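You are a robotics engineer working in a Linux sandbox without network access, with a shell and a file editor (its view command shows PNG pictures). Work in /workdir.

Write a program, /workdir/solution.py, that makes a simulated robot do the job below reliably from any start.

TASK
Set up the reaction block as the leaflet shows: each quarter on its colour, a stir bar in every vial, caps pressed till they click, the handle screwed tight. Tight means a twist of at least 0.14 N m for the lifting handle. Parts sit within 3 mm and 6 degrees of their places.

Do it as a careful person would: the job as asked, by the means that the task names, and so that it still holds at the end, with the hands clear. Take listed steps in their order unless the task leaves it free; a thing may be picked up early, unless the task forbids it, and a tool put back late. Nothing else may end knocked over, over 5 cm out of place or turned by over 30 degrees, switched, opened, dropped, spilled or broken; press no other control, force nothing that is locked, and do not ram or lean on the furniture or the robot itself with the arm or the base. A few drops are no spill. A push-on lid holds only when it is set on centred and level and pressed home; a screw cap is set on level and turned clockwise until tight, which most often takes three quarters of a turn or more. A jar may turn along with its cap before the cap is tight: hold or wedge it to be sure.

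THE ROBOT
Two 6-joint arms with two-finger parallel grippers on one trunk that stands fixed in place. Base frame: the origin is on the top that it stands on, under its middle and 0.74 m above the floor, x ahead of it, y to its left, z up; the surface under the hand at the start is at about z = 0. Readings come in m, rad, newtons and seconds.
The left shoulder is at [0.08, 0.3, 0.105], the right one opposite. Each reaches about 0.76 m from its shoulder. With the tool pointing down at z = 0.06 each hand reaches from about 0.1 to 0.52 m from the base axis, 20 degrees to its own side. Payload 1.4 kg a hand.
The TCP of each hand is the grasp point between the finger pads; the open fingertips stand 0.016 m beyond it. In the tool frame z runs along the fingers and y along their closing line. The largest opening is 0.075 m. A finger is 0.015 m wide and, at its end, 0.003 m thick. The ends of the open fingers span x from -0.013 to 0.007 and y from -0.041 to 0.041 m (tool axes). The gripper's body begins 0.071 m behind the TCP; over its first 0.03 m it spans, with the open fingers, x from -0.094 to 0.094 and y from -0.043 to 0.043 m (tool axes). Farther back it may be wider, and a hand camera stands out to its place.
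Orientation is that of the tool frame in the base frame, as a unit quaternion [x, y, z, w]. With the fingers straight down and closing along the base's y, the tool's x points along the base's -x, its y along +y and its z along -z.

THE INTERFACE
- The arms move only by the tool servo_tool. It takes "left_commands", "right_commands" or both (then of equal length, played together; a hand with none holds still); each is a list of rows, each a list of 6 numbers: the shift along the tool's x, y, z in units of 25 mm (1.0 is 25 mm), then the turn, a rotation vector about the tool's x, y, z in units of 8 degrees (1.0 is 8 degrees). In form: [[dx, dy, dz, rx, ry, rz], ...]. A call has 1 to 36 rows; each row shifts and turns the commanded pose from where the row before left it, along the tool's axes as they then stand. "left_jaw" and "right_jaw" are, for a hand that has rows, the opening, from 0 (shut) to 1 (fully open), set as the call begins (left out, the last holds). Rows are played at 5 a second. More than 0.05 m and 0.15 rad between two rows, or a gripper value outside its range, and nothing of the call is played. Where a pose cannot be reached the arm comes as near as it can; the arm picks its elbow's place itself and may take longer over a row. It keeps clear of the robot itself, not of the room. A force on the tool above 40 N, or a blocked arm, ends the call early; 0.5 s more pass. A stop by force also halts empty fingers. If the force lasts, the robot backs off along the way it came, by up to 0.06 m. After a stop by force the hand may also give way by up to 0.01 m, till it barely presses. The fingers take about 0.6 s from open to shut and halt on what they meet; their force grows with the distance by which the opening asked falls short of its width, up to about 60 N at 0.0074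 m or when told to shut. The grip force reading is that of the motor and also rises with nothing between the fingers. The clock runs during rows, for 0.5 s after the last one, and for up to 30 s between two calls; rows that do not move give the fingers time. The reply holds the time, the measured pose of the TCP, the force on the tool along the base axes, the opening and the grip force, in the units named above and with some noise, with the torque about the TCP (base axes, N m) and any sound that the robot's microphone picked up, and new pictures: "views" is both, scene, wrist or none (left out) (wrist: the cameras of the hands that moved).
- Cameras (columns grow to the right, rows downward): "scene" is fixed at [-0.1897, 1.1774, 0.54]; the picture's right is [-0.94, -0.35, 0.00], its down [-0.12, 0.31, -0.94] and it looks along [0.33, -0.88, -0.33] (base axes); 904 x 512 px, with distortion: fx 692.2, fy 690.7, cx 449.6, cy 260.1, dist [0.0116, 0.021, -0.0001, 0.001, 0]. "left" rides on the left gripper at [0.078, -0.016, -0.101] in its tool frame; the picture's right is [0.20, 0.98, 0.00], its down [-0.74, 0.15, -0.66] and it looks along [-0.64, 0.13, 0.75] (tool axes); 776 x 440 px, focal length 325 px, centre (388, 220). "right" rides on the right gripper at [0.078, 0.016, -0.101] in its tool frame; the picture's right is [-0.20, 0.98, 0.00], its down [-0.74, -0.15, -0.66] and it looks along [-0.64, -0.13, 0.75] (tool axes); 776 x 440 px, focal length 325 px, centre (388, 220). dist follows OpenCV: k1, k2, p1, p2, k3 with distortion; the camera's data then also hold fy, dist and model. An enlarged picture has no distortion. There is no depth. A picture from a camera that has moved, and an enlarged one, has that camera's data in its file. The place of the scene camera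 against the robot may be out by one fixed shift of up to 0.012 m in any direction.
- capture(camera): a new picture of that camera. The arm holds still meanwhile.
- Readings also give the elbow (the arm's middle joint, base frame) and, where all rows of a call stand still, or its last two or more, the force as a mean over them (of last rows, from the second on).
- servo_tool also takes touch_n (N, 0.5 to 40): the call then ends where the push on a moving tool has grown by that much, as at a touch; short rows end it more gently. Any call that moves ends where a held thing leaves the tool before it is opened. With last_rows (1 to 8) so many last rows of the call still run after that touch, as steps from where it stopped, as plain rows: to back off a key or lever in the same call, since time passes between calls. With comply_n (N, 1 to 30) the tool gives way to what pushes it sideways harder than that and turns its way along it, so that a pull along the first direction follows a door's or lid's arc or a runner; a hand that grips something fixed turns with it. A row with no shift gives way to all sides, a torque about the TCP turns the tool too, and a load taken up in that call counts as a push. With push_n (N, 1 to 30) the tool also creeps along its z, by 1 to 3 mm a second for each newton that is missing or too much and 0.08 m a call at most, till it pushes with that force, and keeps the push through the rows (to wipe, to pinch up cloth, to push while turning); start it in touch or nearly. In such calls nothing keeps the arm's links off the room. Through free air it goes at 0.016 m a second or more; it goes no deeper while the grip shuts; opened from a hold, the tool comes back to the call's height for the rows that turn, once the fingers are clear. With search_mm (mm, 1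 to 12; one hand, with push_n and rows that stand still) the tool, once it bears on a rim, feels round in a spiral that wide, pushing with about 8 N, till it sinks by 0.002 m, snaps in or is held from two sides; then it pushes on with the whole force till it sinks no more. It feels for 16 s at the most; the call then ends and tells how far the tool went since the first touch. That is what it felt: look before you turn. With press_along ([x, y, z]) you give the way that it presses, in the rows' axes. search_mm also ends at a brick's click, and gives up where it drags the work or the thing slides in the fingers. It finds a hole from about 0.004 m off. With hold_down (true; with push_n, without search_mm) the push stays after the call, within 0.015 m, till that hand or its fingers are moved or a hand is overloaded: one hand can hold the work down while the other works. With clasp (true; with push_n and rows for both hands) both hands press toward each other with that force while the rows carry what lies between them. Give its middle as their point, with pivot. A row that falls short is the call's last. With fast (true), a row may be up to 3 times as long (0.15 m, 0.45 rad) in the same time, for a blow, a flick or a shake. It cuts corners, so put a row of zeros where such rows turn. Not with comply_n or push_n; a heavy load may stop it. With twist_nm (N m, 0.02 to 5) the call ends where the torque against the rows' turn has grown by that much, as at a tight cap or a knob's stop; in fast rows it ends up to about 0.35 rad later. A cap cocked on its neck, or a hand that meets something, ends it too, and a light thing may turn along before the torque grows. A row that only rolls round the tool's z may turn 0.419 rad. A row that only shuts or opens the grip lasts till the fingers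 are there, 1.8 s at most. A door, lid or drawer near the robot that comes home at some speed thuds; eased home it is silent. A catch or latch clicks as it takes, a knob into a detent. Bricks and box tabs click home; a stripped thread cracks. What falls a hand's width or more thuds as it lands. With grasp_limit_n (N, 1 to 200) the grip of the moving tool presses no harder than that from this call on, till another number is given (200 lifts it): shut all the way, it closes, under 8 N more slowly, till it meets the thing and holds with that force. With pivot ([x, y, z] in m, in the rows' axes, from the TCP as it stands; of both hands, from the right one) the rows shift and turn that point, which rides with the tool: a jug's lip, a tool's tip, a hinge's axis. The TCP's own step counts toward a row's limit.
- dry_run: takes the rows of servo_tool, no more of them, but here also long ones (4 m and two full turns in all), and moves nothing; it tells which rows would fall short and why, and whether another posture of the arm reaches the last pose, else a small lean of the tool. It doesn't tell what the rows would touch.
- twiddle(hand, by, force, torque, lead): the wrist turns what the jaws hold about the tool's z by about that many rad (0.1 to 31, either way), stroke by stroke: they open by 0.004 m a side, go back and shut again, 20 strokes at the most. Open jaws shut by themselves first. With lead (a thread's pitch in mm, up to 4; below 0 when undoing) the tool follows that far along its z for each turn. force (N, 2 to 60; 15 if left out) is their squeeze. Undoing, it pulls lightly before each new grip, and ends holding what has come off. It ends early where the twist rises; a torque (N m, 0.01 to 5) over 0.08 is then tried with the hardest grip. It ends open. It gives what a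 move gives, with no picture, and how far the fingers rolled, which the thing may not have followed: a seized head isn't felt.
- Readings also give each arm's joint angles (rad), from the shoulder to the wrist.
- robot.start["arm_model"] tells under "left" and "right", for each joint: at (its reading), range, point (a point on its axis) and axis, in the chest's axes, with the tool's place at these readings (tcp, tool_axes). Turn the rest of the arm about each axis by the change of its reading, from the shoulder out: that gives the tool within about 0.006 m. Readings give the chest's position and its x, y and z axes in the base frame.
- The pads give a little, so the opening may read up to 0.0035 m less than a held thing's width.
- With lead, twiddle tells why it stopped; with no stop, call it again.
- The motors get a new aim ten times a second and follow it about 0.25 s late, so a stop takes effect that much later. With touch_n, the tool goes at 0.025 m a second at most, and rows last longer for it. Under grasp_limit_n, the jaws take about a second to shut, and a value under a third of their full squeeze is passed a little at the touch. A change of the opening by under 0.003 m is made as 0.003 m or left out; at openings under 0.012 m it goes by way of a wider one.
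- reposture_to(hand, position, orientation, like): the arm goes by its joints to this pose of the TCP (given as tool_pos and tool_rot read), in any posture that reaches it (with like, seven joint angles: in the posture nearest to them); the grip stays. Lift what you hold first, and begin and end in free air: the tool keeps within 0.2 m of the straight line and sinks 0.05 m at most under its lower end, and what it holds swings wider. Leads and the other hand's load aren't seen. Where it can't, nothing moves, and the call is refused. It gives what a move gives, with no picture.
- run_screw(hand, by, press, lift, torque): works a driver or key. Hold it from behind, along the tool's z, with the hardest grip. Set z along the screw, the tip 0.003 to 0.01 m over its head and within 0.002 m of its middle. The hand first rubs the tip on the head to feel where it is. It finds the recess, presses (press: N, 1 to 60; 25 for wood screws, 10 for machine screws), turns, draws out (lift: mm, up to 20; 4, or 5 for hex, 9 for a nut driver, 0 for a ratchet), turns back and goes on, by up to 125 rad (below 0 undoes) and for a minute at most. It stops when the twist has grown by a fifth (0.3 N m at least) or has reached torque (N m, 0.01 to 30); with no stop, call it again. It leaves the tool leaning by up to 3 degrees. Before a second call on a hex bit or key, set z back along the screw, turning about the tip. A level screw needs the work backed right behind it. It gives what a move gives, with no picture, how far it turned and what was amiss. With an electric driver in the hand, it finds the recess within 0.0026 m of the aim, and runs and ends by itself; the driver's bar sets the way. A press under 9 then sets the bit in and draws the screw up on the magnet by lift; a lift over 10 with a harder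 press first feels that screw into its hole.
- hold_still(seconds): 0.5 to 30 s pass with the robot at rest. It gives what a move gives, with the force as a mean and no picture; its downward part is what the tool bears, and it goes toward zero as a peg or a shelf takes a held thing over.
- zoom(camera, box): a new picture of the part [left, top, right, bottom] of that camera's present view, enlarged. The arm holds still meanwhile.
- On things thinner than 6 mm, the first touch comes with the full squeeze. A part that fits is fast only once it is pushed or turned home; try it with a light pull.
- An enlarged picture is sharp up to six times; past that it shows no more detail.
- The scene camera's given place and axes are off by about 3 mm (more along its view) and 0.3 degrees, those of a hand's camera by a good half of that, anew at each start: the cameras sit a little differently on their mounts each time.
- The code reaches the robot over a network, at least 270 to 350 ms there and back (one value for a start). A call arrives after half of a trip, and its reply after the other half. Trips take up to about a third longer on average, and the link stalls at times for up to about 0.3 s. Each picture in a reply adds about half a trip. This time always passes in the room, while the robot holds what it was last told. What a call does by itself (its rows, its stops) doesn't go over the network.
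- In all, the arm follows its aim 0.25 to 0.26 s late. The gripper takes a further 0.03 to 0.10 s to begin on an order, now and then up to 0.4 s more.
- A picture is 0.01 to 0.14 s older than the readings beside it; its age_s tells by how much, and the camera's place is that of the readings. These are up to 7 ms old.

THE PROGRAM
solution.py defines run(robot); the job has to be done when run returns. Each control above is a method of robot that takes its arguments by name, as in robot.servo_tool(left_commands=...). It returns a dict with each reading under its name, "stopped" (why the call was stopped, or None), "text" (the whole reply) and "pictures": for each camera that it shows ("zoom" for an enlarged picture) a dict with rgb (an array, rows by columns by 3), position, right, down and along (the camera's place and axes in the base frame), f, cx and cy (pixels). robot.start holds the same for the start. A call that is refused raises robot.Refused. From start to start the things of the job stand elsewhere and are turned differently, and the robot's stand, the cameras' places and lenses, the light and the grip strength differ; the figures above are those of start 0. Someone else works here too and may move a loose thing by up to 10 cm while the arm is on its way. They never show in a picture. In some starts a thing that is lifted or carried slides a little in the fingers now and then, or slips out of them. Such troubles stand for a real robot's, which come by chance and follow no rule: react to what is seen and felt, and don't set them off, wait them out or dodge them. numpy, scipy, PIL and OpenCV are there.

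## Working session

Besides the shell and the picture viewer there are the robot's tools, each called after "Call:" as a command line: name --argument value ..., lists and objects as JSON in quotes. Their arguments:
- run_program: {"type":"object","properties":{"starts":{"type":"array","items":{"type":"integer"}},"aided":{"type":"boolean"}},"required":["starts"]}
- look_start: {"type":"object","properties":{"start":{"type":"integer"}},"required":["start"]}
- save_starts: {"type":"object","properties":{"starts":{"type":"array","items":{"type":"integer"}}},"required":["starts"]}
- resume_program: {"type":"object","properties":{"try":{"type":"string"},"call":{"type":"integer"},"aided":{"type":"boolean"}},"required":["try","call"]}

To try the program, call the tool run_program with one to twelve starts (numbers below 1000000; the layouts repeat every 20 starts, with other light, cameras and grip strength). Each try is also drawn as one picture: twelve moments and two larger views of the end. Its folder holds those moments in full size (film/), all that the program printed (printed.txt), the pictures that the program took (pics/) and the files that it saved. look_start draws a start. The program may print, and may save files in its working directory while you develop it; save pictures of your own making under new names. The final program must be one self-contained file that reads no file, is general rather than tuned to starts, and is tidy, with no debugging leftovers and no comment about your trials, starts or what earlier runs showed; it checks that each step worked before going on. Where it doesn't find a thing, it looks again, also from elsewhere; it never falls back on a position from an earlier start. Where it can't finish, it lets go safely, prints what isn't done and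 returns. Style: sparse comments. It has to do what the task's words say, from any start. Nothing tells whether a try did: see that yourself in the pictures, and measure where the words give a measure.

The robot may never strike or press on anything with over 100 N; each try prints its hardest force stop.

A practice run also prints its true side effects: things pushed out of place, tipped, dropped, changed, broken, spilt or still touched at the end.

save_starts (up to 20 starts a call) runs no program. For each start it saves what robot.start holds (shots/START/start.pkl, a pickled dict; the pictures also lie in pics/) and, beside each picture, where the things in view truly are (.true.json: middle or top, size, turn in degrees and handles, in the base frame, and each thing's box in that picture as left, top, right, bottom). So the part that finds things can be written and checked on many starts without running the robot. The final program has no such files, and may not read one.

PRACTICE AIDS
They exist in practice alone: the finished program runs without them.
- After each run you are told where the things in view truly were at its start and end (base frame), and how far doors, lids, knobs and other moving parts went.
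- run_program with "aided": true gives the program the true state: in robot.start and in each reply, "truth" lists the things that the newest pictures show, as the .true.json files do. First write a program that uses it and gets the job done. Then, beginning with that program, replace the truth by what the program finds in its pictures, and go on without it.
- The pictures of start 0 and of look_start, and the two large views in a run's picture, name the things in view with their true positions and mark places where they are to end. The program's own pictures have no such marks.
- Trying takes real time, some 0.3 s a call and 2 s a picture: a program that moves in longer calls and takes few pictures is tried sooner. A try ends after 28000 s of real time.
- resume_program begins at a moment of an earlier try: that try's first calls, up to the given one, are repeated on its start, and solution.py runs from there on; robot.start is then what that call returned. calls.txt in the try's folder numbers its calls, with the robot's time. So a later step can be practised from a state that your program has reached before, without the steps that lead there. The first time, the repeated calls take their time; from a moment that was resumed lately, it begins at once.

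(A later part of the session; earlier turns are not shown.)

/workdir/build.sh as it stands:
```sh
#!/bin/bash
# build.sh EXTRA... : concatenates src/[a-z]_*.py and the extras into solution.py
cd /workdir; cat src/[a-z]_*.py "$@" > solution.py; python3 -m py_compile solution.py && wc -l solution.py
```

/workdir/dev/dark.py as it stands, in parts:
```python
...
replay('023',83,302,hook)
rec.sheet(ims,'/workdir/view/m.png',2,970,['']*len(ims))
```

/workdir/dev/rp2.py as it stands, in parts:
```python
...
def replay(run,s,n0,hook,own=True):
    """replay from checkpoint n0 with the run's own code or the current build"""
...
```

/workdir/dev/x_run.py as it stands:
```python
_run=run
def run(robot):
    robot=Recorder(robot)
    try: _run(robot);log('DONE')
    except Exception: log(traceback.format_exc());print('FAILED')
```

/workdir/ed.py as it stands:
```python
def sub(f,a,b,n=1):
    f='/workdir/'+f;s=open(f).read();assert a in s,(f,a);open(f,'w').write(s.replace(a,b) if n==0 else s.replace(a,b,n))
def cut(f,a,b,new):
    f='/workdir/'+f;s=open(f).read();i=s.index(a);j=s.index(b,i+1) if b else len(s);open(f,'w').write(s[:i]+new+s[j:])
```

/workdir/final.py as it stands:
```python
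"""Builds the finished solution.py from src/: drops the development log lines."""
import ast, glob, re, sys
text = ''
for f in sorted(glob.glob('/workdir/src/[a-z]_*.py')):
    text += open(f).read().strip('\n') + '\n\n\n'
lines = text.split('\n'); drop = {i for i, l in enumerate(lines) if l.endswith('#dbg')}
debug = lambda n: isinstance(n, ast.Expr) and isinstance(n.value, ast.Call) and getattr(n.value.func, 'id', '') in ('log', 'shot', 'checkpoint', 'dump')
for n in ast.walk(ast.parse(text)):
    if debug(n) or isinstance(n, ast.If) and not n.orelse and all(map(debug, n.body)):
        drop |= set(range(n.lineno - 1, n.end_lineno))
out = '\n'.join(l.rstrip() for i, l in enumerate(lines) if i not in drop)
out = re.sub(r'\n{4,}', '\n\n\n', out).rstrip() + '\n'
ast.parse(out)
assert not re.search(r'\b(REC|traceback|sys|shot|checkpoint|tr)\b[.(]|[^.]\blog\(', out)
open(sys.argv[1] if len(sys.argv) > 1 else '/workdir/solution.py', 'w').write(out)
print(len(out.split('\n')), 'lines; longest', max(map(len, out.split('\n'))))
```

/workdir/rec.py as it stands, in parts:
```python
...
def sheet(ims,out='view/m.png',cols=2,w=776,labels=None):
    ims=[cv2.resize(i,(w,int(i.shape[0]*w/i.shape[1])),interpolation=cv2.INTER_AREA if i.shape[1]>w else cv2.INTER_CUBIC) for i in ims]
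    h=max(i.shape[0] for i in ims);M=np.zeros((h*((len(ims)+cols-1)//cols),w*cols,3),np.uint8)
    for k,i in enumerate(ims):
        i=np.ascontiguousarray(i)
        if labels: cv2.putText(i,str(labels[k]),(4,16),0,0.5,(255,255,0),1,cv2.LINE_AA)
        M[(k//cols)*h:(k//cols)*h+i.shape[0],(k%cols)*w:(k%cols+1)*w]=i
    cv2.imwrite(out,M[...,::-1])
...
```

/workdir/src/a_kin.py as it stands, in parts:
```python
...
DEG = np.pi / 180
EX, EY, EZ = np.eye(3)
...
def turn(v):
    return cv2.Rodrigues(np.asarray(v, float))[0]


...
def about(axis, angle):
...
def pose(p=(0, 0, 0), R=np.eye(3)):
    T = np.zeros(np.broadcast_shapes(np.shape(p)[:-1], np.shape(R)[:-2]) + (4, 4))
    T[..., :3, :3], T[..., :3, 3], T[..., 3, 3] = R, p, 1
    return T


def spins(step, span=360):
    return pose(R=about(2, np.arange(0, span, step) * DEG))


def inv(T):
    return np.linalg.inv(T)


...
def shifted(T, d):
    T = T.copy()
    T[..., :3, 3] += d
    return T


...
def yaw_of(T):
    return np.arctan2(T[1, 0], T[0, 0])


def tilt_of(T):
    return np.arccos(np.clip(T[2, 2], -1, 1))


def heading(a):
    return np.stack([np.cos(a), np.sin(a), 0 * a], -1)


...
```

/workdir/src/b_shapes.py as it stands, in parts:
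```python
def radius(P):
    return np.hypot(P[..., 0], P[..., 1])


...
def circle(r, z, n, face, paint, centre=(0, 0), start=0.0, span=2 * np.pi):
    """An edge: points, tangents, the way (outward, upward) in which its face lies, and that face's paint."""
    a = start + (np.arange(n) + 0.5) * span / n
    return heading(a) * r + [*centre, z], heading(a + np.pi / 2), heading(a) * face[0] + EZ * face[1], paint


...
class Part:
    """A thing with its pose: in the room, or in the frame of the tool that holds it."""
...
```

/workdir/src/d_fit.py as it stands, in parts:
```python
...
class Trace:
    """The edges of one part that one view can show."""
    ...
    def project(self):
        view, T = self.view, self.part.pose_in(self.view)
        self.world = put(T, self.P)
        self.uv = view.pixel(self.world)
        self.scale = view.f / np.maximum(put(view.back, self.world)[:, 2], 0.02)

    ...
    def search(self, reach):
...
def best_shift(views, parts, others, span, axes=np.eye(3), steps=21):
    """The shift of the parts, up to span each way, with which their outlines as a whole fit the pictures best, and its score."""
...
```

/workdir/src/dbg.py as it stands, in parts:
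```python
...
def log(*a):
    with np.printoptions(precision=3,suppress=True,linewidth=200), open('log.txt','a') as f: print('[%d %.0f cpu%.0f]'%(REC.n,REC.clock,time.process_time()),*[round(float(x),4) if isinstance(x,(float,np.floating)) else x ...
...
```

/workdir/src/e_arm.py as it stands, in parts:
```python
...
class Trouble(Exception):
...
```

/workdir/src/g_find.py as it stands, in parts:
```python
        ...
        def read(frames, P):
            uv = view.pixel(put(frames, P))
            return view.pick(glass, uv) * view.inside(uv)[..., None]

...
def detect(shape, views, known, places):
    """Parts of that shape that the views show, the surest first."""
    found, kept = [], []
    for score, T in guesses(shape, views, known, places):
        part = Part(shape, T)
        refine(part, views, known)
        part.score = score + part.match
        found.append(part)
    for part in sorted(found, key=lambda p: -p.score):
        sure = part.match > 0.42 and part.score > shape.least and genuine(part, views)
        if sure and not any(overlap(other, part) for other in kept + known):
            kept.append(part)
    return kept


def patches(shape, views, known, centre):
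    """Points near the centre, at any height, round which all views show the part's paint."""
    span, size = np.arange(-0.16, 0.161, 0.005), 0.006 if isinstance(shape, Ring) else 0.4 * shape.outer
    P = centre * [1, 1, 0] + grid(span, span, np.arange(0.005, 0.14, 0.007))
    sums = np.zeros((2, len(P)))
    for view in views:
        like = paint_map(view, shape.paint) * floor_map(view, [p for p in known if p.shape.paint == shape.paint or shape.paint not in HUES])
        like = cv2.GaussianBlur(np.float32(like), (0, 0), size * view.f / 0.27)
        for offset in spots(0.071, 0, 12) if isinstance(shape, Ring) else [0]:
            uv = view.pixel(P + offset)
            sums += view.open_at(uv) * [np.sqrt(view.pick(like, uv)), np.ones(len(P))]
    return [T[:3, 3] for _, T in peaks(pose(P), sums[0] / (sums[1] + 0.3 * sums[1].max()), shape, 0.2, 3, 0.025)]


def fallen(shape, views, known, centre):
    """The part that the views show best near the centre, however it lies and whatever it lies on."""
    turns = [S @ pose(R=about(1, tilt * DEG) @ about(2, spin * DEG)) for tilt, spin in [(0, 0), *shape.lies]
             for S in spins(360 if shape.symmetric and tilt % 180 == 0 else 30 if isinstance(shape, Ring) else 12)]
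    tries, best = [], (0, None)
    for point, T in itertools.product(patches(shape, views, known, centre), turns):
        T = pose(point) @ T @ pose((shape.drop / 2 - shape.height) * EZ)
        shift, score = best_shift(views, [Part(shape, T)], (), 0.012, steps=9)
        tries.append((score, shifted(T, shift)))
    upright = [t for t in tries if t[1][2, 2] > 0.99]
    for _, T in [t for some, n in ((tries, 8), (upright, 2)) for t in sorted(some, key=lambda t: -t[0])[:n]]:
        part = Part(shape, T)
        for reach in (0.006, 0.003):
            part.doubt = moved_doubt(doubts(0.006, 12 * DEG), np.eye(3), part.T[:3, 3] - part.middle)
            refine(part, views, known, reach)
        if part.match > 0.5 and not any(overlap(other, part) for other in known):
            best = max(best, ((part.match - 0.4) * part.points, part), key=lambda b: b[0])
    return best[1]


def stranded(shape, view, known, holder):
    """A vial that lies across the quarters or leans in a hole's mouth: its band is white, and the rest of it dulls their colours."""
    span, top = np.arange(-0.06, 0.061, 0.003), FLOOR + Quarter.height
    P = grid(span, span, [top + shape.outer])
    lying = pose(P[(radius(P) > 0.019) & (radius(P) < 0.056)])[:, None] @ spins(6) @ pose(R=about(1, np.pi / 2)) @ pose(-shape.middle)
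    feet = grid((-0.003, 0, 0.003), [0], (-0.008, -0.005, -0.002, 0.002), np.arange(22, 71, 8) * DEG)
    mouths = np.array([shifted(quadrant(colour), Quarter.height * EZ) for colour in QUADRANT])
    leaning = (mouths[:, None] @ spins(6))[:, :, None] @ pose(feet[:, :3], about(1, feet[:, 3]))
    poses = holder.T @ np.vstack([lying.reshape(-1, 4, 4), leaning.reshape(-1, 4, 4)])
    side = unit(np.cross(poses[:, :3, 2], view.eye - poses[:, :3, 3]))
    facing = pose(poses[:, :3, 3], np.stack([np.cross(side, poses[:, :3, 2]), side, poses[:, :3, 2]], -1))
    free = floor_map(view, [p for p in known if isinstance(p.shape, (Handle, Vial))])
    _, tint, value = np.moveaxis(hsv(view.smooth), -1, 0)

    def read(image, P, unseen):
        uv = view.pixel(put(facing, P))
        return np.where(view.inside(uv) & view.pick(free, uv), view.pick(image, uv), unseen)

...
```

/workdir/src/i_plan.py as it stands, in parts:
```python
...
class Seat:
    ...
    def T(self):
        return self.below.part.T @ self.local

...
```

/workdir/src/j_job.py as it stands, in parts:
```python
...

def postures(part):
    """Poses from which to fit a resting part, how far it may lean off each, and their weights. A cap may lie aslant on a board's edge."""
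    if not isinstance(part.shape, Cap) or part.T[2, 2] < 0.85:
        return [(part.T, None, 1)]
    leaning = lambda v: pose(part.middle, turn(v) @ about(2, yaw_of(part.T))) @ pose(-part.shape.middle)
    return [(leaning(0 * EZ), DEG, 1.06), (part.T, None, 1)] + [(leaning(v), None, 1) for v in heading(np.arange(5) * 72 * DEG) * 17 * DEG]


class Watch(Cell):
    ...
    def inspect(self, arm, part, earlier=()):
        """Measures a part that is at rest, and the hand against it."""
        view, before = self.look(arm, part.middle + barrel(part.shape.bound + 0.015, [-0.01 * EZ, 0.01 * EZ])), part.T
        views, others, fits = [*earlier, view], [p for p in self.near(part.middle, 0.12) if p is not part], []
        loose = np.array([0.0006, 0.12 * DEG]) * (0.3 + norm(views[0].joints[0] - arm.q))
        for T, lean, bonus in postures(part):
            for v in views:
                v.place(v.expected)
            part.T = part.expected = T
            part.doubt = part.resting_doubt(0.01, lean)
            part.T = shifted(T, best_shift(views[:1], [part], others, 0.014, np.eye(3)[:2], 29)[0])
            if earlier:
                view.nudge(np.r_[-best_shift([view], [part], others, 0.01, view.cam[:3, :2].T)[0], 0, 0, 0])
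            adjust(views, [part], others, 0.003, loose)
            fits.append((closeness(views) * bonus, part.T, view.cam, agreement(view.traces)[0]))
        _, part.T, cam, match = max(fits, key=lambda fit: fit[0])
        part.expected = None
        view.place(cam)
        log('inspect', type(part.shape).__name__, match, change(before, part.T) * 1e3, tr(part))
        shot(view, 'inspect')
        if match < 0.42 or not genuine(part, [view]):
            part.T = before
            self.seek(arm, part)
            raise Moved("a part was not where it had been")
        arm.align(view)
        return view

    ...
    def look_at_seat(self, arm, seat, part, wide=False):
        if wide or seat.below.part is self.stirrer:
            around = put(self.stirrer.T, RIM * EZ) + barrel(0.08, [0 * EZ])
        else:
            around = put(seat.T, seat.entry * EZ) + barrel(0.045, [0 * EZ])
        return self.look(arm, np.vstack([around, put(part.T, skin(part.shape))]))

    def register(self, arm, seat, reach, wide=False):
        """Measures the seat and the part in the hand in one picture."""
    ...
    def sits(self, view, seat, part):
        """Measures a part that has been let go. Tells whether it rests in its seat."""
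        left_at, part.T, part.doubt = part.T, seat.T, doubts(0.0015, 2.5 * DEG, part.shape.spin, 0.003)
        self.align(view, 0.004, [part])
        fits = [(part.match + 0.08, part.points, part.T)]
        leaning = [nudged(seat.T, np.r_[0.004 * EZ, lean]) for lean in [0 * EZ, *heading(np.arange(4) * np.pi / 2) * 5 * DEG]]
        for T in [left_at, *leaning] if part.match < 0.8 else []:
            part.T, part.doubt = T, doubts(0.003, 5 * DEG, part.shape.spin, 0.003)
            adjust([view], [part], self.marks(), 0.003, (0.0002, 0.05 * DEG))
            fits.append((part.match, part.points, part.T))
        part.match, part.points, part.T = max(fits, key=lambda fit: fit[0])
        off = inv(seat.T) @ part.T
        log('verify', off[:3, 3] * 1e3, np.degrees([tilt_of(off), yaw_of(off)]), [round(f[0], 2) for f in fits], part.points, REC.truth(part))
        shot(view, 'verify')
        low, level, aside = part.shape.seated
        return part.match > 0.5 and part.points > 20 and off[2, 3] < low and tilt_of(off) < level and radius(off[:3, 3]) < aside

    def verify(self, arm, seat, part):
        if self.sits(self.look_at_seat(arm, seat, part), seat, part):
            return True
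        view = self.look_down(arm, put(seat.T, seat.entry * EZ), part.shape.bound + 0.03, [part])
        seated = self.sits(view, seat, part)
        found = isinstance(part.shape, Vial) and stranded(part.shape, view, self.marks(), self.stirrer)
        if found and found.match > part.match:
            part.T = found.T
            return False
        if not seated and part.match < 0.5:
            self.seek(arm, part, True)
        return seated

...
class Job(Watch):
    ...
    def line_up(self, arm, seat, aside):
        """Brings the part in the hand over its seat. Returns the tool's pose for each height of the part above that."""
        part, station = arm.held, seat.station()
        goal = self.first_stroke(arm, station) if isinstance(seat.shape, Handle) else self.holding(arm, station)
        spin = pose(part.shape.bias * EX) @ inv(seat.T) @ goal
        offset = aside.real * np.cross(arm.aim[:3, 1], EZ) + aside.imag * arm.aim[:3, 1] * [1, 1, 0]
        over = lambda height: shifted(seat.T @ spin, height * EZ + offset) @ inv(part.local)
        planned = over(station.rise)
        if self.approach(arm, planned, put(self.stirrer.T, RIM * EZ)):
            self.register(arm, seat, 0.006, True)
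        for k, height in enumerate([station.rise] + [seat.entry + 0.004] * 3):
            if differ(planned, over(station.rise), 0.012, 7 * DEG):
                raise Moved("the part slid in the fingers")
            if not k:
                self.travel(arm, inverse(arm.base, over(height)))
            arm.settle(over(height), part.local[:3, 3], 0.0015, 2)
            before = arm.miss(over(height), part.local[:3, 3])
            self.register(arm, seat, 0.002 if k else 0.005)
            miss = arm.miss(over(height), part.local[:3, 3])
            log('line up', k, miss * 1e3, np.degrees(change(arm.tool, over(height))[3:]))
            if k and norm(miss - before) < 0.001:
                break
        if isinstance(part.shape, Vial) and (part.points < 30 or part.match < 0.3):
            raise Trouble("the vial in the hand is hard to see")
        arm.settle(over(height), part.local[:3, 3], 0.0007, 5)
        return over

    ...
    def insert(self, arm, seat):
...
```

```bash
cd /workdir; cat dev/rp2.py; cat dev/verstat.py; grep -n "def spins" -A4 src/*.py; grep -n "class Part" -A75 src/c_view.py src/b_shapes.py src/h_cell.py src/f_room.py | cut -d- -f3- | head -90; ls runs/024_start88/state | head -30
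```

```text
import sys,os,importlib.util,pickle
sys.path.insert(0,'/workdir');import rec
def replay(run,s,n0,hook,own=True):
    """replay from checkpoint n0 with the run's own code or the current build"""
    d=f'/workdir/runs/{run}_start{s}'
    spec=importlib.util.spec_from_file_location('solution',(d if own else '/workdir')+'/solution.py');S=importlib.util.module_from_spec(spec);sys.modules['solution']=S;spec.loader.exec_module(S)
    f=open(d+'/rec.pkl','rb')
    def nxt():
        n,name,k,r,pics=pickle.load(f);r=dict(r);r['pictures']={c:dict(p,rgb=rec.rgb(p)) for c,p in pics.items()};return n,name,k,r
    class Fake(S.Recorder):
        def __init__(s):
            s.n=0;s.clock=0;s.start=nxt()[3];s.Refused=KeyError;S.REC=s
            while s.n<n0: s.n=pickle.load(f)[0]
        def __getattr__(s,name):
            def g(**k):
                s.n,nm,kk,r=nxt()
                assert nm==name,(s.n,nm,name)
                if r.get('truth') and r['pictures']: s.true=r['truth']
                return r
            return g
    S.log=S.shot=S.checkpoint=lambda *a:None
    robot=Fake();c=S._U(open(d+'/state/%04d.pkl'%n0,'rb')).load();c.prepare=lambda:None;hook(S,c,robot,d)
    try: c.work();print(s,'ok',robot.n,flush=True)
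    except Exception as e: print(s,'ended',robot.n,repr(e)[:100],flush=True)
    return S,c
import re,glob,sys,collections,numpy as np
rows=collections.defaultdict(list)
for f in sorted(sum((glob.glob('/workdir/runs/%s_*/log.txt'%r) for r in sys.argv[1:]),[])):
    kind=None;k=0
    for l in open(f):
        m=re.search(r'PLAN (\w+)',l)
        if m: kind=m.group(1);k=0
        m=re.match(r'\[(\d+) .*?\] verify \[(.*?)\] \[(.*?)\] \[(.*?)\] (\d+) (.*)',l)
        if m:
            off=np.array(m.group(2).split(),float);t=float(m.group(3).split()[0]);fits=[float(x) for x in re.findall(r'[\d]+\.\d+',m.group(4))]
            rows[kind].append((max(fits),fits[0],np.hypot(*off[:2]),off[2],t,int(m.group(5)),k,f.split('/')[-2][:3]+f.split('/')[-2][9:],int(m.group(1)),m.group(6)));k+=1
np.set_printoptions(precision=2,suppress=True)
for k,v in rows.items():
    a=np.array([x[:6] for x in v]);print(k,len(v));print(np.percentile(a,[0,2,10,50,90,98,100],axis=0).T)
    if k=='Vial':
        for x in sorted(v,key=lambda x:x[0])[:22]: print('  ',np.round(x[:6],2),x[6:])
        print()
        for x in sorted(v,key=lambda x:-abs(x[3])-x[2])[:10]: print('  ',np.round(x[:6],2),x[6:])
src/a_kin.py:67:def spins(step, span=360):
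src/a_kin.py-68-    return pose(R=about(2, np.arange(0, span, step) * DEG))
src/a_kin.py-69-
src/a_kin.py-70-
src/a_kin.py-71-def inv(T):
src/b_shapes.py:253:class Part:
    """A thing with its pose: in the room, or in the frame of the tool that holds it."""

    def __init__(self, shape, T, doubt=None):
        self.shape, self.holder, self.local, self.seat, self.tried = shape, None, T, None, None
        self.doubt, self.expected = self.resting_doubt(rise=Shape.rise) if doubt is None else doubt, None

    def resting_doubt(self, shift=0.004, lean=None, rise=None):
        lean, spin = (lean or self.shape.lean, self.shape.spin) if self.T[2, 2] > 0.5 else (3 * DEG, 8 * DEG)
        return moved_doubt(doubts(shift, lean, spin, rise or self.shape.rise), np.eye(3), self.T[:3, 3] - self.middle)

    @property
    def T(self):
        return self.holder.tool @ self.local if self.holder else self.local

    @T.setter
    def T(self, T):
        self.local = inv(self.holder.tool) @ T if self.holder else T

    @property
    def middle(self):
        return put(self.T, self.shape.middle)

    def pose_in(self, view):
        return view.tool @ self.local if self.holder is view.arm else self.T

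    def nudge(self, x):
        self.T = nudged(self.T, x)

    def strayed(self):
        """How far the part is from the pose round which its doubt is centred."""
        if self.expected is None:
            return np.zeros(6)
        return change(self.holder.tool @ self.expected if self.holder else self.expected, self.T)

    def astray(self):
        """Whether it was let go over a seat and is still there, though not seated."""
        return bool(self.tried) and radius((self.T - self.tried.T)[:3, 3]) < 0.02 and self.T[2, 3] > self.tried.T[2, 3] - 0.01

    def hand_to(self, arm):
        T, self.holder = self.T, arm
        self.T = T
        self.expected = self.local if arm else None


0054.pkl
0075.pkl
0098.pkl
0119.pkl
```

```bash
cd /workdir; python3 - <<'E'
import re,glob,sys,collections,numpy as np
rows=collections.defaultdict(list)
for f in sorted(sum((glob.glob('/workdir/runs/%s_*/log.txt'%r) for r in '017 018 020 021 023 024'.split()),[])):
    kind=None;last=None
    for l in open(f):
        m=re.search(r'PLAN (\w+)',l)
        if m: kind=m.group(1)
        m=re.match(r'\[(\d+) .*?\] held ([\d.]+) (\d+)',l)
        if m: last=(float(m.group(2)),int(m.group(3)),f.split('/')[-2],int(m.group(1)))
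        m=re.search(r'line up (\d)',l)
        if m and last[1]>15: rows[kind].append(last+(int(m.group(1)),))
for k,v in rows.items():
    print(k,len(v),[(x[2][:3]+'_'+x[2][9:],x[3],round(x[0],2),x[1],x[4]) for x in sorted(v)[:10]])
E
```

```text
Ring 144 [('020_70', 69, 0.75, 100, 1), ('024_70', 69, 0.75, 99, 1), ('021_103', 79, 0.81, 101, 0), ('021_103', 80, 0.83, 100, 1), ('020_54', 70, 0.84, 101, 1), ('018_45', 68, 0.84, 102, 0), ('024_70', 67, 0.84, 99, 0), ('023_75', 75, 0.84, 102, 1), ('023_75', 72, 0.84, 102, 0), ('020_70', 68, 0.84, 100, 0)]
Quarter 704 [('021_104', 163, 0.22, 38, 1), ('024_88', 132, 0.28, 63, 0), ('024_88', 135, 0.32, 61, 1), ('021_104', 160, 0.39, 53, 0), ('020_65', 122, 0.43, 24, 1), ('023_75', 123, 0.43, 53, 1), ('021_107', 121, 0.44, 41, 1), ('023_83', 112, 0.44, 43, 1), ('023_75', 124, 0.45, 50, 2), ('018_45', 119, 0.45, 23, 1)]
Handle 159 [('024_81', 200, 0.78, 67, 0), ('023_81', 220, 0.78, 68, 3), ('020_64', 194, 0.78, 77, 0), ('023_81', 216, 0.78, 71, 1), ('021_107', 230, 0.79, 71, 1), ('023_81', 219, 0.79, 67, 2), ('021_113', 205, 0.8, 71, 1), ('023_87', 211, 0.8, 59, 1), ('020_57', 222, 0.81, 70, 2), ('020_55', 189, 0.81, 70, 0)]
Vial 646 [('023_83', 328, 0.32, 70, 1), ('023_83', 321, 0.36, 71, 0), ('023_83', 322, 0.37, 70, 1), ('023_83', 316, 0.38, 68, 1), ('023_83', 315, 0.4, 67, 0), ('024_86', 303, 0.4, 65, 2), ('024_83', 401, 0.44, 73, 2), ('023_83', 327, 0.46, 70, 0), ('017_43', 316, 0.46, 68, 0), ('024_86', 301, 0.47, 65, 1)]
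Cap 647 [('020_63', 528, 0.45, 51, 0), ('021_101', 659, 0.47, 62, 0), ('023_75', 1101, 0.48, 50, 1), ('023_75', 954, 0.49, 54, 1), ('018_48', 530, 0.49, 24, 0), ('020_60', 512, 0.5, 21, 0), ('020_63', 530, 0.5, 56, 1), ('023_75', 1099, 0.51, 53, 0), ('021_109', 588, 0.51, 21, 0), ('024_81', 513, 0.51, 50, 2)]
Probe 137 [('020_55', 614, 0.63, 46, 0), ('020_60', 606, 0.68, 50, 0), ('018_53', 560, 0.68, 44, 0), ('020_57', 634, 0.69, 45, 1), ('017_24', 630, 0.7, 46, 3), ('020_72', 604, 0.7, 44, 2), ('018_53', 562, 0.7, 44, 1), ('023_77', 590, 0.7, 48, 0), ('023_77', 593, 0.71, 48, 1), ('024_86', 616, 0.71, 47, 1)]
```

```bash
cd /workdir; python3 - <<'E'
import sys
sys.path.insert(0,'/workdir')
from ed import sub,cut
f='src/j_job.py'
sub(f,'''def postures(part):
    """Poses from which to fit a resting part, how far it may lean off each, and their weights. A cap may lie aslant on a board's edge."""
    if not isinstance(part.shape, Cap) or part.T[2, 2] < 0.85:
        return [(part.T, None, 1)]
    leaning = lambda v: pose(part.middle, turn(v) @ about(2, yaw_of(part.T))) @ pose(-part.shape.middle)
    return [(leaning(0 * EZ), DEG, 1.06), (part.T, None, 1)] + [(leaning(v), None, 1) for v in heading(np.arange(5) * 72 * DEG) * 17 * DEG]
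''','''def postures(part, view):
    """Poses from which to fit a resting part one after the other, how far it may lean off each, and their weights.
    A cap may lie aslant on a board's edge, and a quarter that fits badly may be turned otherwise about its hole."""
    start, middle = part.T, part.middle
    leaning = lambda v: pose(middle, turn(v) @ about(2, yaw_of(start))) @ pose(-part.shape.middle)
    yield start, None, 1
    if isinstance(part.shape, Cap) and start[2, 2] > 0.85:
        yield leaning(0 * EZ), DEG, 1.06
        yield from ((leaning(v), None, 1) for v in heading(np.arange(5) * 72 * DEG) * 17 * DEG)
    if isinstance(part.shape, Quarter) and start[2, 2] > 0.85 and part.match < 0.7:
        fit = lambda T: best_shift([view], [Part(part.shape, T)], (), 0.004, np.eye(3)[:2], 7)[1]
        yield from ((T, None, 0.9) for T in sorted(part.T @ spins(6)[4:-3], key=fit)[-3:])
''')
sub(f,"for T, lean, bonus in postures(part):","for T, lean, bonus in postures(part, view):")
sub(f,'''            self.register(arm, seat, 0.002 if k else 0.005)
''','''            self.register(arm, seat, 0.002 if k else 0.005)
            if part.shape.opaque and part.points > 20 and part.match < 0.36:
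                raise Trouble("the part in the hand does not lie as it should")
''')
E
./build.sh src/dbg.py dev/x_run.py; cat > dev/spin88.py <<'E'
from rp2 import *
import numpy as np,time
def hook(S,c,robot,d):
    def log(*a):
        if a[0]=='inspect': print(robot.n,*a,flush=True)
    S.log=log
    S.REC.truth=lambda p:None
    S.tr=lambda *a:''
    old=c.inspect
    def insp(arm,part,earlier=()):
        t=time.time();T0=part.T
        v=old(arm,part,earlier);print(time.time()-t,np.degrees([S.yaw_of(S.inv(T0)@part.T),S.tilt_of(part.T)]),part.T[:3,3])
        import rv
        im=np.ascontiguousarray(v.rgb if hasattr(v,'rgb') else v.smooth).astype(np.uint8).copy()
        import cv2
        t=S.Trace(v,part);t.project()
        for u in t.uv: cv2.circle(im,(int(u[0]),int(u[1])),2,(0,255,0),-1)
        cv2.imwrite('/workdir/view/m.png',im[...,::-1])
        return v
    c.inspect=insp
replay('024',88,119,hook,False)
E
cd dev; python3 spin88.py
```

```text
2627 solution.py
121 inspect Quarter 0.9506172839506173 [-2.91525156e-01 -1.01091869e+00  2.04894868e+00  4.16282337e+02
 -1.59769400e+00 -2.55749079e+03] 
0.3776969909667969 [-148.46283491    9.23125856] [0.2458399  0.49291789 0.0095461 ]
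88 ended 123 AssertionError((123, 'zoom', 'hold_still'))
```

```bash
cd /workdir; python3 - <<'E'
import sys
sys.path.insert(0,'/workdir')
from ed import sub,cut
f='src/g_find.py'
sub(f,'''    tries, best = [], (0, None)
    for point, T in itertools.product(patches''','''    turns += [pose(R=turn(v)) @ S for v in heading(np.arange(9) * 40 * DEG) * 30 * DEG for S in spins(360 if shape.symmetric else 15)]
    tries, best = [], (0, None)
    for point, T in itertools.product(patches''')
E
cat > dev/fall88.py <<'E'
from rp2 import *
import numpy as np,time,re,cv2
src=open('/workdir/src/g_find.py').read()
def hook(S,c,robot,d):
    exec(src[src.index('def patches'):src.index('def stranded')],S.__dict__)
    def log(*a):
        if a[0] in ('seek','PLAN'): print(robot.n,*a,flush=True)
    S.log=log
    S.REC.truth=lambda p:None
    S.tr=lambda *a:''
    old=S.fallen
    def fallen(shape,views,known,centre):
        t=time.time();print('patches',np.round(S.patches(shape,views,known,centre),3));r=old(shape,views,known,centre);print('fallen',time.time()-t,r and (r.middle,r.match,r.points,np.degrees(S.tilt_of(r.T))))
        ims=[]
        for v in views:
            im=np.ascontiguousarray(v.smooth).astype(np.uint8).copy()
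            if r:
                t=S.Trace(v,r);t.project()
                for u in t.uv: cv2.circle(im,(int(u[0]),int(u[1])),2,(0,255,0),-1)
            ims.append(im)
        rec.sheet(ims,'/workdir/view/m.png',2,776,['']*len(ims))
        return r
    S.fallen=fallen
replay('024',88,119,hook,True)
E
cd dev; python3 fall88.py
```

```text
119 PLAN Quarter yellow 1.8137647699544917 left [243.32380867 493.82804473  24.26340224] tilt 14.999999999999996  [369.13650789 130.65042381  73.45782714]
154 seek 0 None None
patches [[0.357 0.135 0.11 ]
 [0.367 0.145 0.089]
 [0.352 0.13  0.138]]
fallen 17.328911542892456 (array([0.36890902, 0.13653108, 0.10965744]), np.float64(0.7903806089931519), 124, np.float64(33.888778356714845))
156 seek 1 (array([0.36890902, 0.13653108, 0.10965744]), np.float64(33.888778356714845), np.float64(0.79)) None
156 PLAN Quarter yellow 6.263858916037752 left [368.90902491 136.53108057 109.65744215] tilt 45.0 relay [348. 468.   6.]
88 ended 158 AssertionError((158, 'capture', 'hold_still'))
```

View /workdir/view/m.png

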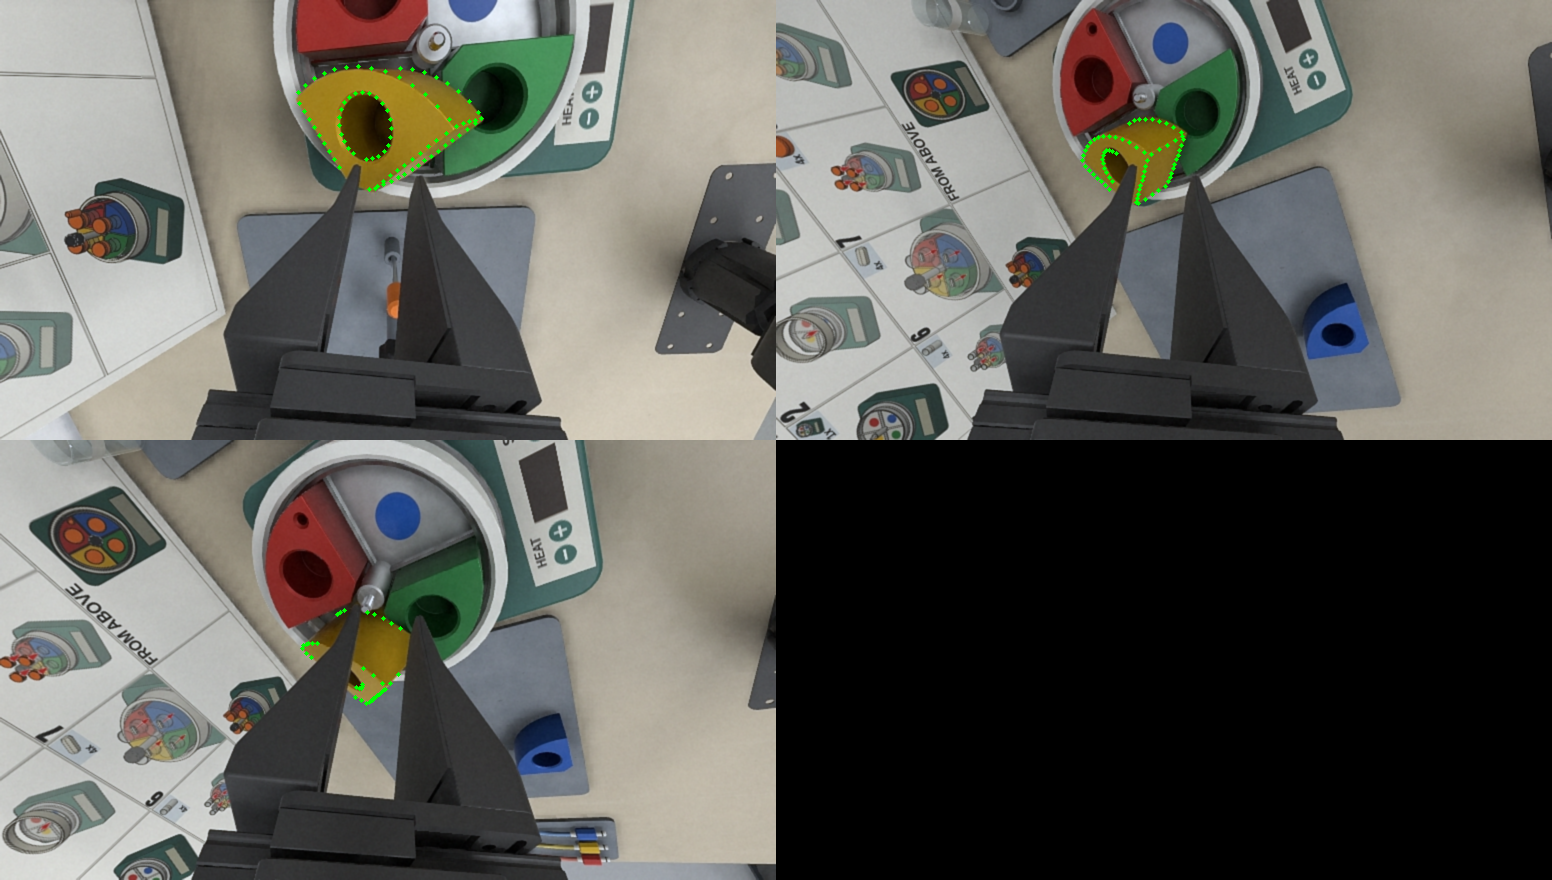

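```bash
cd /workdir; python3 - <<'E'
import sys
sys.path.insert(0,'/workdir')
from ed import sub,cut
f='src/g_find.py'
s=open(f).read()
a=s.index("    turns = [S @ pose(R=about(1, tilt * DEG)");b=s.index("        part = Part(shape, T)\n        for reach in (0.006, 0.003)")
s=s[:a]+'''    resting = lambda lies: [S @ pose(R=about(1, tilt * DEG) @ about(2, spin * DEG)) for tilt, spin in lies
                            for S in spins(360 if shape.symmetric and tilt % 180 == 0 else 30 if isinstance(shape, Ring) else 12)]
    aslant = [pose(R=turn(v)) @ S for v in heading(np.arange(9) * 40 * DEG) * 30 * DEG for S in spins(360 if shape.symmetric else 18)]
    points, likely, best = patches(shape, views, known, centre), [], (0, None)
    for turns, most in ((resting([(0, 0)]), 4), (resting(shape.lies), 8), (aslant, 4)):
        poses = [pose(point) @ T @ pose((shape.drop / 2 - shape.height) * EZ) for point in points for T in turns]
        tries = [(*best_shift(views, [Part(shape, T)], (), 0.012, steps=9), T) for T in poses]
        likely += [shifted(T, shift) for shift, _, T in sorted(tries, key=lambda t: -t[1])[:most]]
    for T in likely:
'''+s[b:]
open(f,'w').write(s)
E
sed -n '/^def fallen/,/^def stranded/p' src/g_find.py; cd dev; python3 fall88.py; python3 verstat.py 017 018 020 023 024 | sed -n '/^Vial/,/^Probe/p'; cat lodge1.py
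```

```text
def fallen(shape, views, known, centre):
    """The part that the views show best near the centre, however it lies and whatever it lies on."""
    resting = lambda lies: [S @ pose(R=about(1, tilt * DEG) @ about(2, spin * DEG)) for tilt, spin in lies
                            for S in spins(360 if shape.symmetric and tilt % 180 == 0 else 30 if isinstance(shape, Ring) else 12)]
    aslant = [pose(R=turn(v)) @ S for v in heading(np.arange(9) * 40 * DEG) * 30 * DEG for S in spins(360 if shape.symmetric else 18)]
    points, likely, best = patches(shape, views, known, centre), [], (0, None)
    for turns, most in ((resting([(0, 0)]), 4), (resting(shape.lies), 8), (aslant, 4)):
        poses = [pose(point) @ T @ pose((shape.drop / 2 - shape.height) * EZ) for point in points for T in turns]
        tries = [(*best_shift(views, [Part(shape, T)], (), 0.012, steps=9), T) for T in poses]
        likely += [shifted(T, shift) for shift, _, T in sorted(tries, key=lambda t: -t[1])[:most]]
    for T in likely:
        part = Part(shape, T)
        for reach in (0.006, 0.003):
            part.doubt = moved_doubt(doubts(0.006, 12 * DEG), np.eye(3), part.T[:3, 3] - part.middle)
            refine(part, views, known, reach)
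        if part.match > 0.5 and not any(overlap(other, part) for other in known):
            best = max(best, ((part.match - 0.4) * part.points, part), key=lambda b: b[0])
    return best[1]


def stranded(shape, view, known, holder):
119 PLAN Quarter yellow 1.8137647699544917 left [243.32380867 493.82804473  24.26340224] tilt 14.999999999999996  [369.13650789 130.65042381  73.45782714]
154 seek 0 None None
patches [[0.357 0.135 0.11 ]
 [0.367 0.145 0.089]
 [0.352 0.13  0.138]]
fallen 15.870400428771973 (array([0.36907692, 0.1364889 , 0.1081141 ]), np.float64(0.645598029442881), 123, np.float64(32.64283056733323))
156 seek 1 (array([0.36907692, 0.1364889 , 0.1081141 ]), np.float64(32.64283056733323), np.float64(0.65)) None
156 PLAN Quarter yellow 6.232973855612177 left [369.0769234  136.48890489 108.11410003] tilt 45.0 relay [348. 468.   6.]
88 ended 158 AssertionError((158, 'capture', 'hold_still'))
Vial 240
[[  0.31   0.38   0.63   0.89   0.98   1.     1.01]
 [  0.24   0.34   0.62   0.89   0.98   1.     1.01]
 [  0.01   0.06   0.25   0.59   1.33   5.14  14.28]
 [ -6.69  -3.66  -0.14   0.28   0.72   7.42  29.89]
 [  0.01   0.06   0.15   0.36   1.     4.5    8.45]
 [ 29.    72.68  88.   101.5  111.   113.   120.  ]]
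   [ 0.31  0.31  1.34 -4.12  2.72 96.  ] (0, '02387', 376, '([0.305, 0.109, 0.125], 38)')
   [  0.34   0.3    1.56   3.04   4.25 108.  ] (1, '02470', 313, '([0.323, 0.214, 0.12], 79)')
   [ 0.35  0.35  0.93 -1.86  0.49 93.  ] (0, '02375', 297, '([0.204, 0.045, 0.125], 37)')
   [  0.36   0.36   1.78  -0.28   1.97 100.  ] (0, '02470', 311, '([0.323, 0.214, 0.12], 79)')
   [ 0.37  0.37  1.71  0.62  1.83 99.  ] (0, '02475', 273, '([0.271, 0.058, 0.119], 90)')
   [ 0.38  0.38  0.29 -0.41  0.78 98.  ] (0, '02486', 286, '([0.375, 0.114, 0.12], 74)')
   [ 0.39  0.24  9.15  3.21  6.86 84.  ] (0, '01852', 397, 'None')
   [ 0.42  0.42  0.21 -3.54  4.43 98.  ] (0, '02474', 343, '([0.317, -0.018, 0.119], 90)')
   [ 0.42  0.42  0.67 -6.69  0.21 64.  ] (1, '02475', 275, '([0.271, 0.058, 0.119], 90)')
   [  0.47   0.47   0.92  -2.14   1.27 103.  ] (0, '02483', 334, '([0.333, 0.099, 0.12], 75)')
   [ 0.49  0.49  2.35 -5.49  0.48 68.  ] (1, '02388', 328, '([0.364, 0.08, 0.126], 39)')
   [ 0.49  0.43  4.15  3.36  6.13 99.  ] (1, '02483', 336, '([0.333, 0.099, 0.12], 75)')
   [ 0.5   0.5   0.39 -5.23  0.98 66.  ] (1, '02486', 288, '([0.375, 0.114, 0.12], 74)')
   [ 0.55  0.55  2.55  0.4   1.   94.  ] (0, '01850', 329, 'None')
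   [  0.56   0.56   2.64   0.83   2.42 103.  ] (1, '02387', 378, '([0.305, 0.109, 0.125], 38)')
   [  0.56   0.56   1.94  -1.43   0.69 103.  ] (1, '02474', 345, '([0.317, -0.018, 0.119], 90)')
   [  0.57   0.28   3.41   3.87   8.45 104.  ] (0, '02388', 326, '([0.364, 0.08, 0.126], 39)')
   [ 0.61  0.61  0.18  0.08  0.58 84.  ] (0, '01743', 330, 'None')
   [ 0.61  0.61  0.27 -0.07  0.32 82.  ] (0, '02063', 337, 'None')
   [ 0.61  0.47  0.3   7.47  2.56 88.  ] (0, '02481', 693, '([0.375, 0.146, 0.115], 3)')
   [ 0.62  0.62  0.51 -0.13  0.46 83.  ] (0, '02483', 410, '([0.263, 0.044, 0.108], 0)')
   [ 0.62  0.62  0.51 -3.22  1.71 95.  ] (0, '02487', 258, '([0.363, 0.124, 0.119], 79)')

   [  0.67   0.46  14.28  29.84   0.27 114.  ] (1, '02386', 383, '([0.373, 0.106, 0.137], 0)')
   [  0.77   0.26  13.65  29.89   1.62 120.  ] (0, '02386', 381, '([0.373, 0.106, 0.137], 0)')
   [ 0.78  0.77  5.12  8.81  4.28 29.  ] (0, '02064', 314, 'None')
   [ 0.39  0.24  9.15  3.21  6.86 84.  ] (0, '01852', 397, 'None')
   [ 0.65  0.62  5.56 -6.27  7.33 74.  ] (1, '02375', 299, '([0.204, 0.045, 0.125], 37)')
   [  0.85   0.85   1.     7.4    0.58 108.  ] (0, '02481', 641, '([0.375, 0.145, 0.115], 0)')
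   [ 0.66  0.35  0.59  7.52  1.53 89.  ] (0, '02481', 619, '([0.374, 0.145, 0.115], 2)')
   [ 0.49  0.49  2.35 -5.49  0.48 68.  ] (1, '02388', 328, '([0.364, 0.08, 0.126], 39)')
   [ 0.61  0.47  0.3   7.47  2.56 88.  ] (0, '02481', 693, '([0.375, 0.146, 0.115], 3)')
   [  0.77   0.77   0.38   7.34   1.61 109.  ] (1, '02481', 621, '([0.374, 0.145, 0.115], 2)')
Probe 46
from rv import *
import time
np.set_printoptions(precision=3,suppress=True,linewidth=200)
solution.log=lambda *a:print('   ',*a) if a[0]=='stranded' else None
ims=[]
for s,ns in ((75,(297,299)),(87,(376,378)),(88,(326,328,331))):
  for n in ns:
    c,arm,v,tr_=at(f'/workdir/runs/023_start{s}',n)
    V=[t for t in tr_ if 'glass' in t['name'] and t['tilt']>20 and t['centre'][2]>.1]
    c.align(v,0.005)
    shape=c.steps['vials'][0].shape;t0=time.time()
    f=stranded(shape,v,[p for p in c.near(c.stirrer.T[:3,3],.3) if p.seat or not isinstance(p.shape,Vial)],c.stirrer)
    print(s,n,V[0]['centre'],V[0]['tilt'],f and (f.middle,np.degrees(tilt_of(f.T)),f.match),time.time()-t0)
    ims.append(draw(v,[(put(f.T,skin(shape)),(0,255,0))] if f else []))
  R.cache_clear()
rec.sheet(ims,'/workdir/view/m.png',3,640,['']*len(ims))
```

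```bash
cd /workdir/dev; python3 verstat.py 017 018 020 023 024 | grep -A6 -E "^(Ring|Quarter|Probe)" ; cd ..; python3 - <<'E'
import sys
sys.path.insert(0,'/workdir')
from ed import sub,cut
f='src/j_job.py'
sub(f,'''        return part.match > 0.5 and part.points > 20 and off[2, 3] < low and tilt_of(off) < level and radius(off[:3, 3]) < aside
''','''        return part.match > 0.5 and part.points > 20 and -0.0024 < off[2, 3] < low and tilt_of(off) < level and radius(off[:3, 3]) < aside
''')
sub(f,'''        if self.sits(self.look_at_seat(arm, seat, part), seat, part):
            return True
''','''        if self.sits(self.look_at_seat(arm, seat, part), seat, part) and (part.shape.opaque or part.match > 0.72):
            return True
''')
sub('src/g_find.py',"np.arange(22, 71, 8) * DEG","np.arange(22, 79, 8) * DEG")
E
grep -h "verify \[" runs/0{17,18,20,23,24}_*/log.txt | python3 -c "
import sys,re
for l in sys.stdin:
    m=re.search(r'verify \[(.*?)\]',l); z=float(m[1].split()[2])
    if -2.6<z<-1.2: print(l[:200].strip())
"
```

```text
Ring 56
[[  0.94   0.95   0.96   1.     1.04   1.04   1.05]
 [  0.94   0.95   0.96   1.     1.04   1.04   1.05]
 [  0.16   0.3    0.65   1.12   1.46   1.74   1.81]
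 [  0.4    0.43   0.49   0.58   0.71   0.8    0.82]
 [  0.02   0.02   0.04   0.07   0.14   0.17   0.27]
 [ 69.    69.2   82.5   89.    96.5  102.9  105.  ]]
Quarter 228
[[ 0.26  0.73  0.82  0.99  1.03  1.04  1.05]
 [ 0.26  0.73  0.82  0.99  1.03  1.04  1.05]
 [ 0.02  0.12  0.29  0.56  0.92  1.35  2.32]
 [-0.94 -0.71 -0.53 -0.15  0.12  0.86  3.95]
 [ 0.02  0.03  0.09  0.3   0.73  2.03  6.67]
 [45.   63.   65.   70.   82.   87.   88.  ]]
--
Probe 46
[[ 0.78  0.78  0.81  0.86  0.89  0.9   0.91]
 [ 0.78  0.78  0.81  0.86  0.89  0.9   0.91]
 [ 0.07  0.09  0.2   0.49  0.78  0.91  0.95]
 [-0.77 -0.25 -0.05  0.37  0.76  0.93  0.97]
 [ 0.21  0.44  1.63  2.17  2.82  3.02  3.08]
 [52.   55.6  60.   62.   66.   67.   67.  ]]
[297 709 cpu52] verify [-0.262 -0.891 -1.864] [0.49  0.041] [np.float64(0.35), np.float64(0.21), np.float64(0.21), np.float64(0.22), np.float64(0.21), np.float64(0.21), np.float64(0.23)] 93 ([0.204, 0
[345 808 cpu74] verify [ 1.933 -0.142 -1.433] [ 0.693 -0.276] [np.float64(0.56), np.float64(0.31), np.float64(0.52), np.float64(0.35), np.float64(0.32), np.float64(0.31), np.float64(0.52)] 103 ([0.317
[283 676 cpu49] verify [-0.266 -0.094 -2.501] [1.134 0.002] [np.float64(0.64), np.float64(0.2), np.float64(0.51), np.float64(0.25), np.float64(0.41), np.float64(0.23), np.float64(0.29)] 88 ([0.381, 0.
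[334 800 cpu54] verify [ 0.375 -0.835 -2.14 ] [ 1.27  -0.048] [np.float64(0.47), np.float64(0.33), np.float64(0.45), np.float64(0.39), np.float64(0.35), np.float64(0.39), np.float64(0.45)] 103 ([0.333
[525 1148 cpu97] verify [-0.786 -0.94  -1.466] [ 3.983 -0.401] [np.float64(0.47), np.float64(0.37), np.float64(0.4), np.float64(0.23), np.float64(0.39), np.float64(0.42), np.float64(0.33)] 110 ([0.36,
```

```bash
cd /workdir; sed -i 's/-0.0024 < off\[2, 3\] < low/-0.0018 < off[2, 3] < low/' src/j_job.py; ./build.sh src/dbg.py dev/x_run.py; cp solution.py dev/solution_dev.py; cp -r src old/src_025; python3 final.py; python3 dev/lint.py solution.py; python3 -m pyflakes solution.py 2>&1 | head; wc solution.py; grep -nE "log\(|shot\(|REC|checkpoint|truth|dbg|open\(" solution.py; awk 'length>140' solution.py | wc -l; head -30 solution.py
```

```text
2627 solution.py
2515 lines; longest 140
unused in edges {'eye'}
never read set() set()
undefined set()
long []
python3.13: No module named pyflakes
  2514  16097 125967 solution.py
1163:    logs = np.log(np.asarray(rgb, np.float32) + 6)
2129:            self.reopen(seat.below)
2137:    def reopen(self, seat):
2457:                self.reopen(seat.below)
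0
"""Sets up the reaction block: ring, quarters, handle, vials, stir bars, caps and probe, in the leaflet's order.

The hand cameras find the parts and measure the arms' errors against the holder. Each part is measured again before
it is taken, in the hand over its seat, and once it is let go.
"""
import contextlib
import copy
import functools
import itertools

import cv2
import numpy as np
from scipy.optimize import least_squares
from scipy.spatial.transform import Rotation

DEG = np.pi / 180
EX, EY, EZ = np.eye(3)

# Arm joints: azimuth, shoulder, elbow, wrist pitch, wrist yaw, roll.
SHOULDER = (0.02, 0.1051)
UPPER, FORE, WRIST, TOOL = 0.264, (0.245, 0.06), 0.074, np.array([0.044, 0, 0.1663])
LOW = np.array([-2.5, -1.2, 0.72, -1.5, -1.45, -2.05])
HIGH = np.array([2.5, 2.0, 3.0, 1.536, 1.45, 2.05])
TOOL_AXES = np.array([[0.0, 0, 1], [0, 1, 0], [-1, 0, 0]])


def unit(v):
    return v / np.maximum(np.linalg.norm(v, axis=-1, keepdims=True), 1e-12)
```

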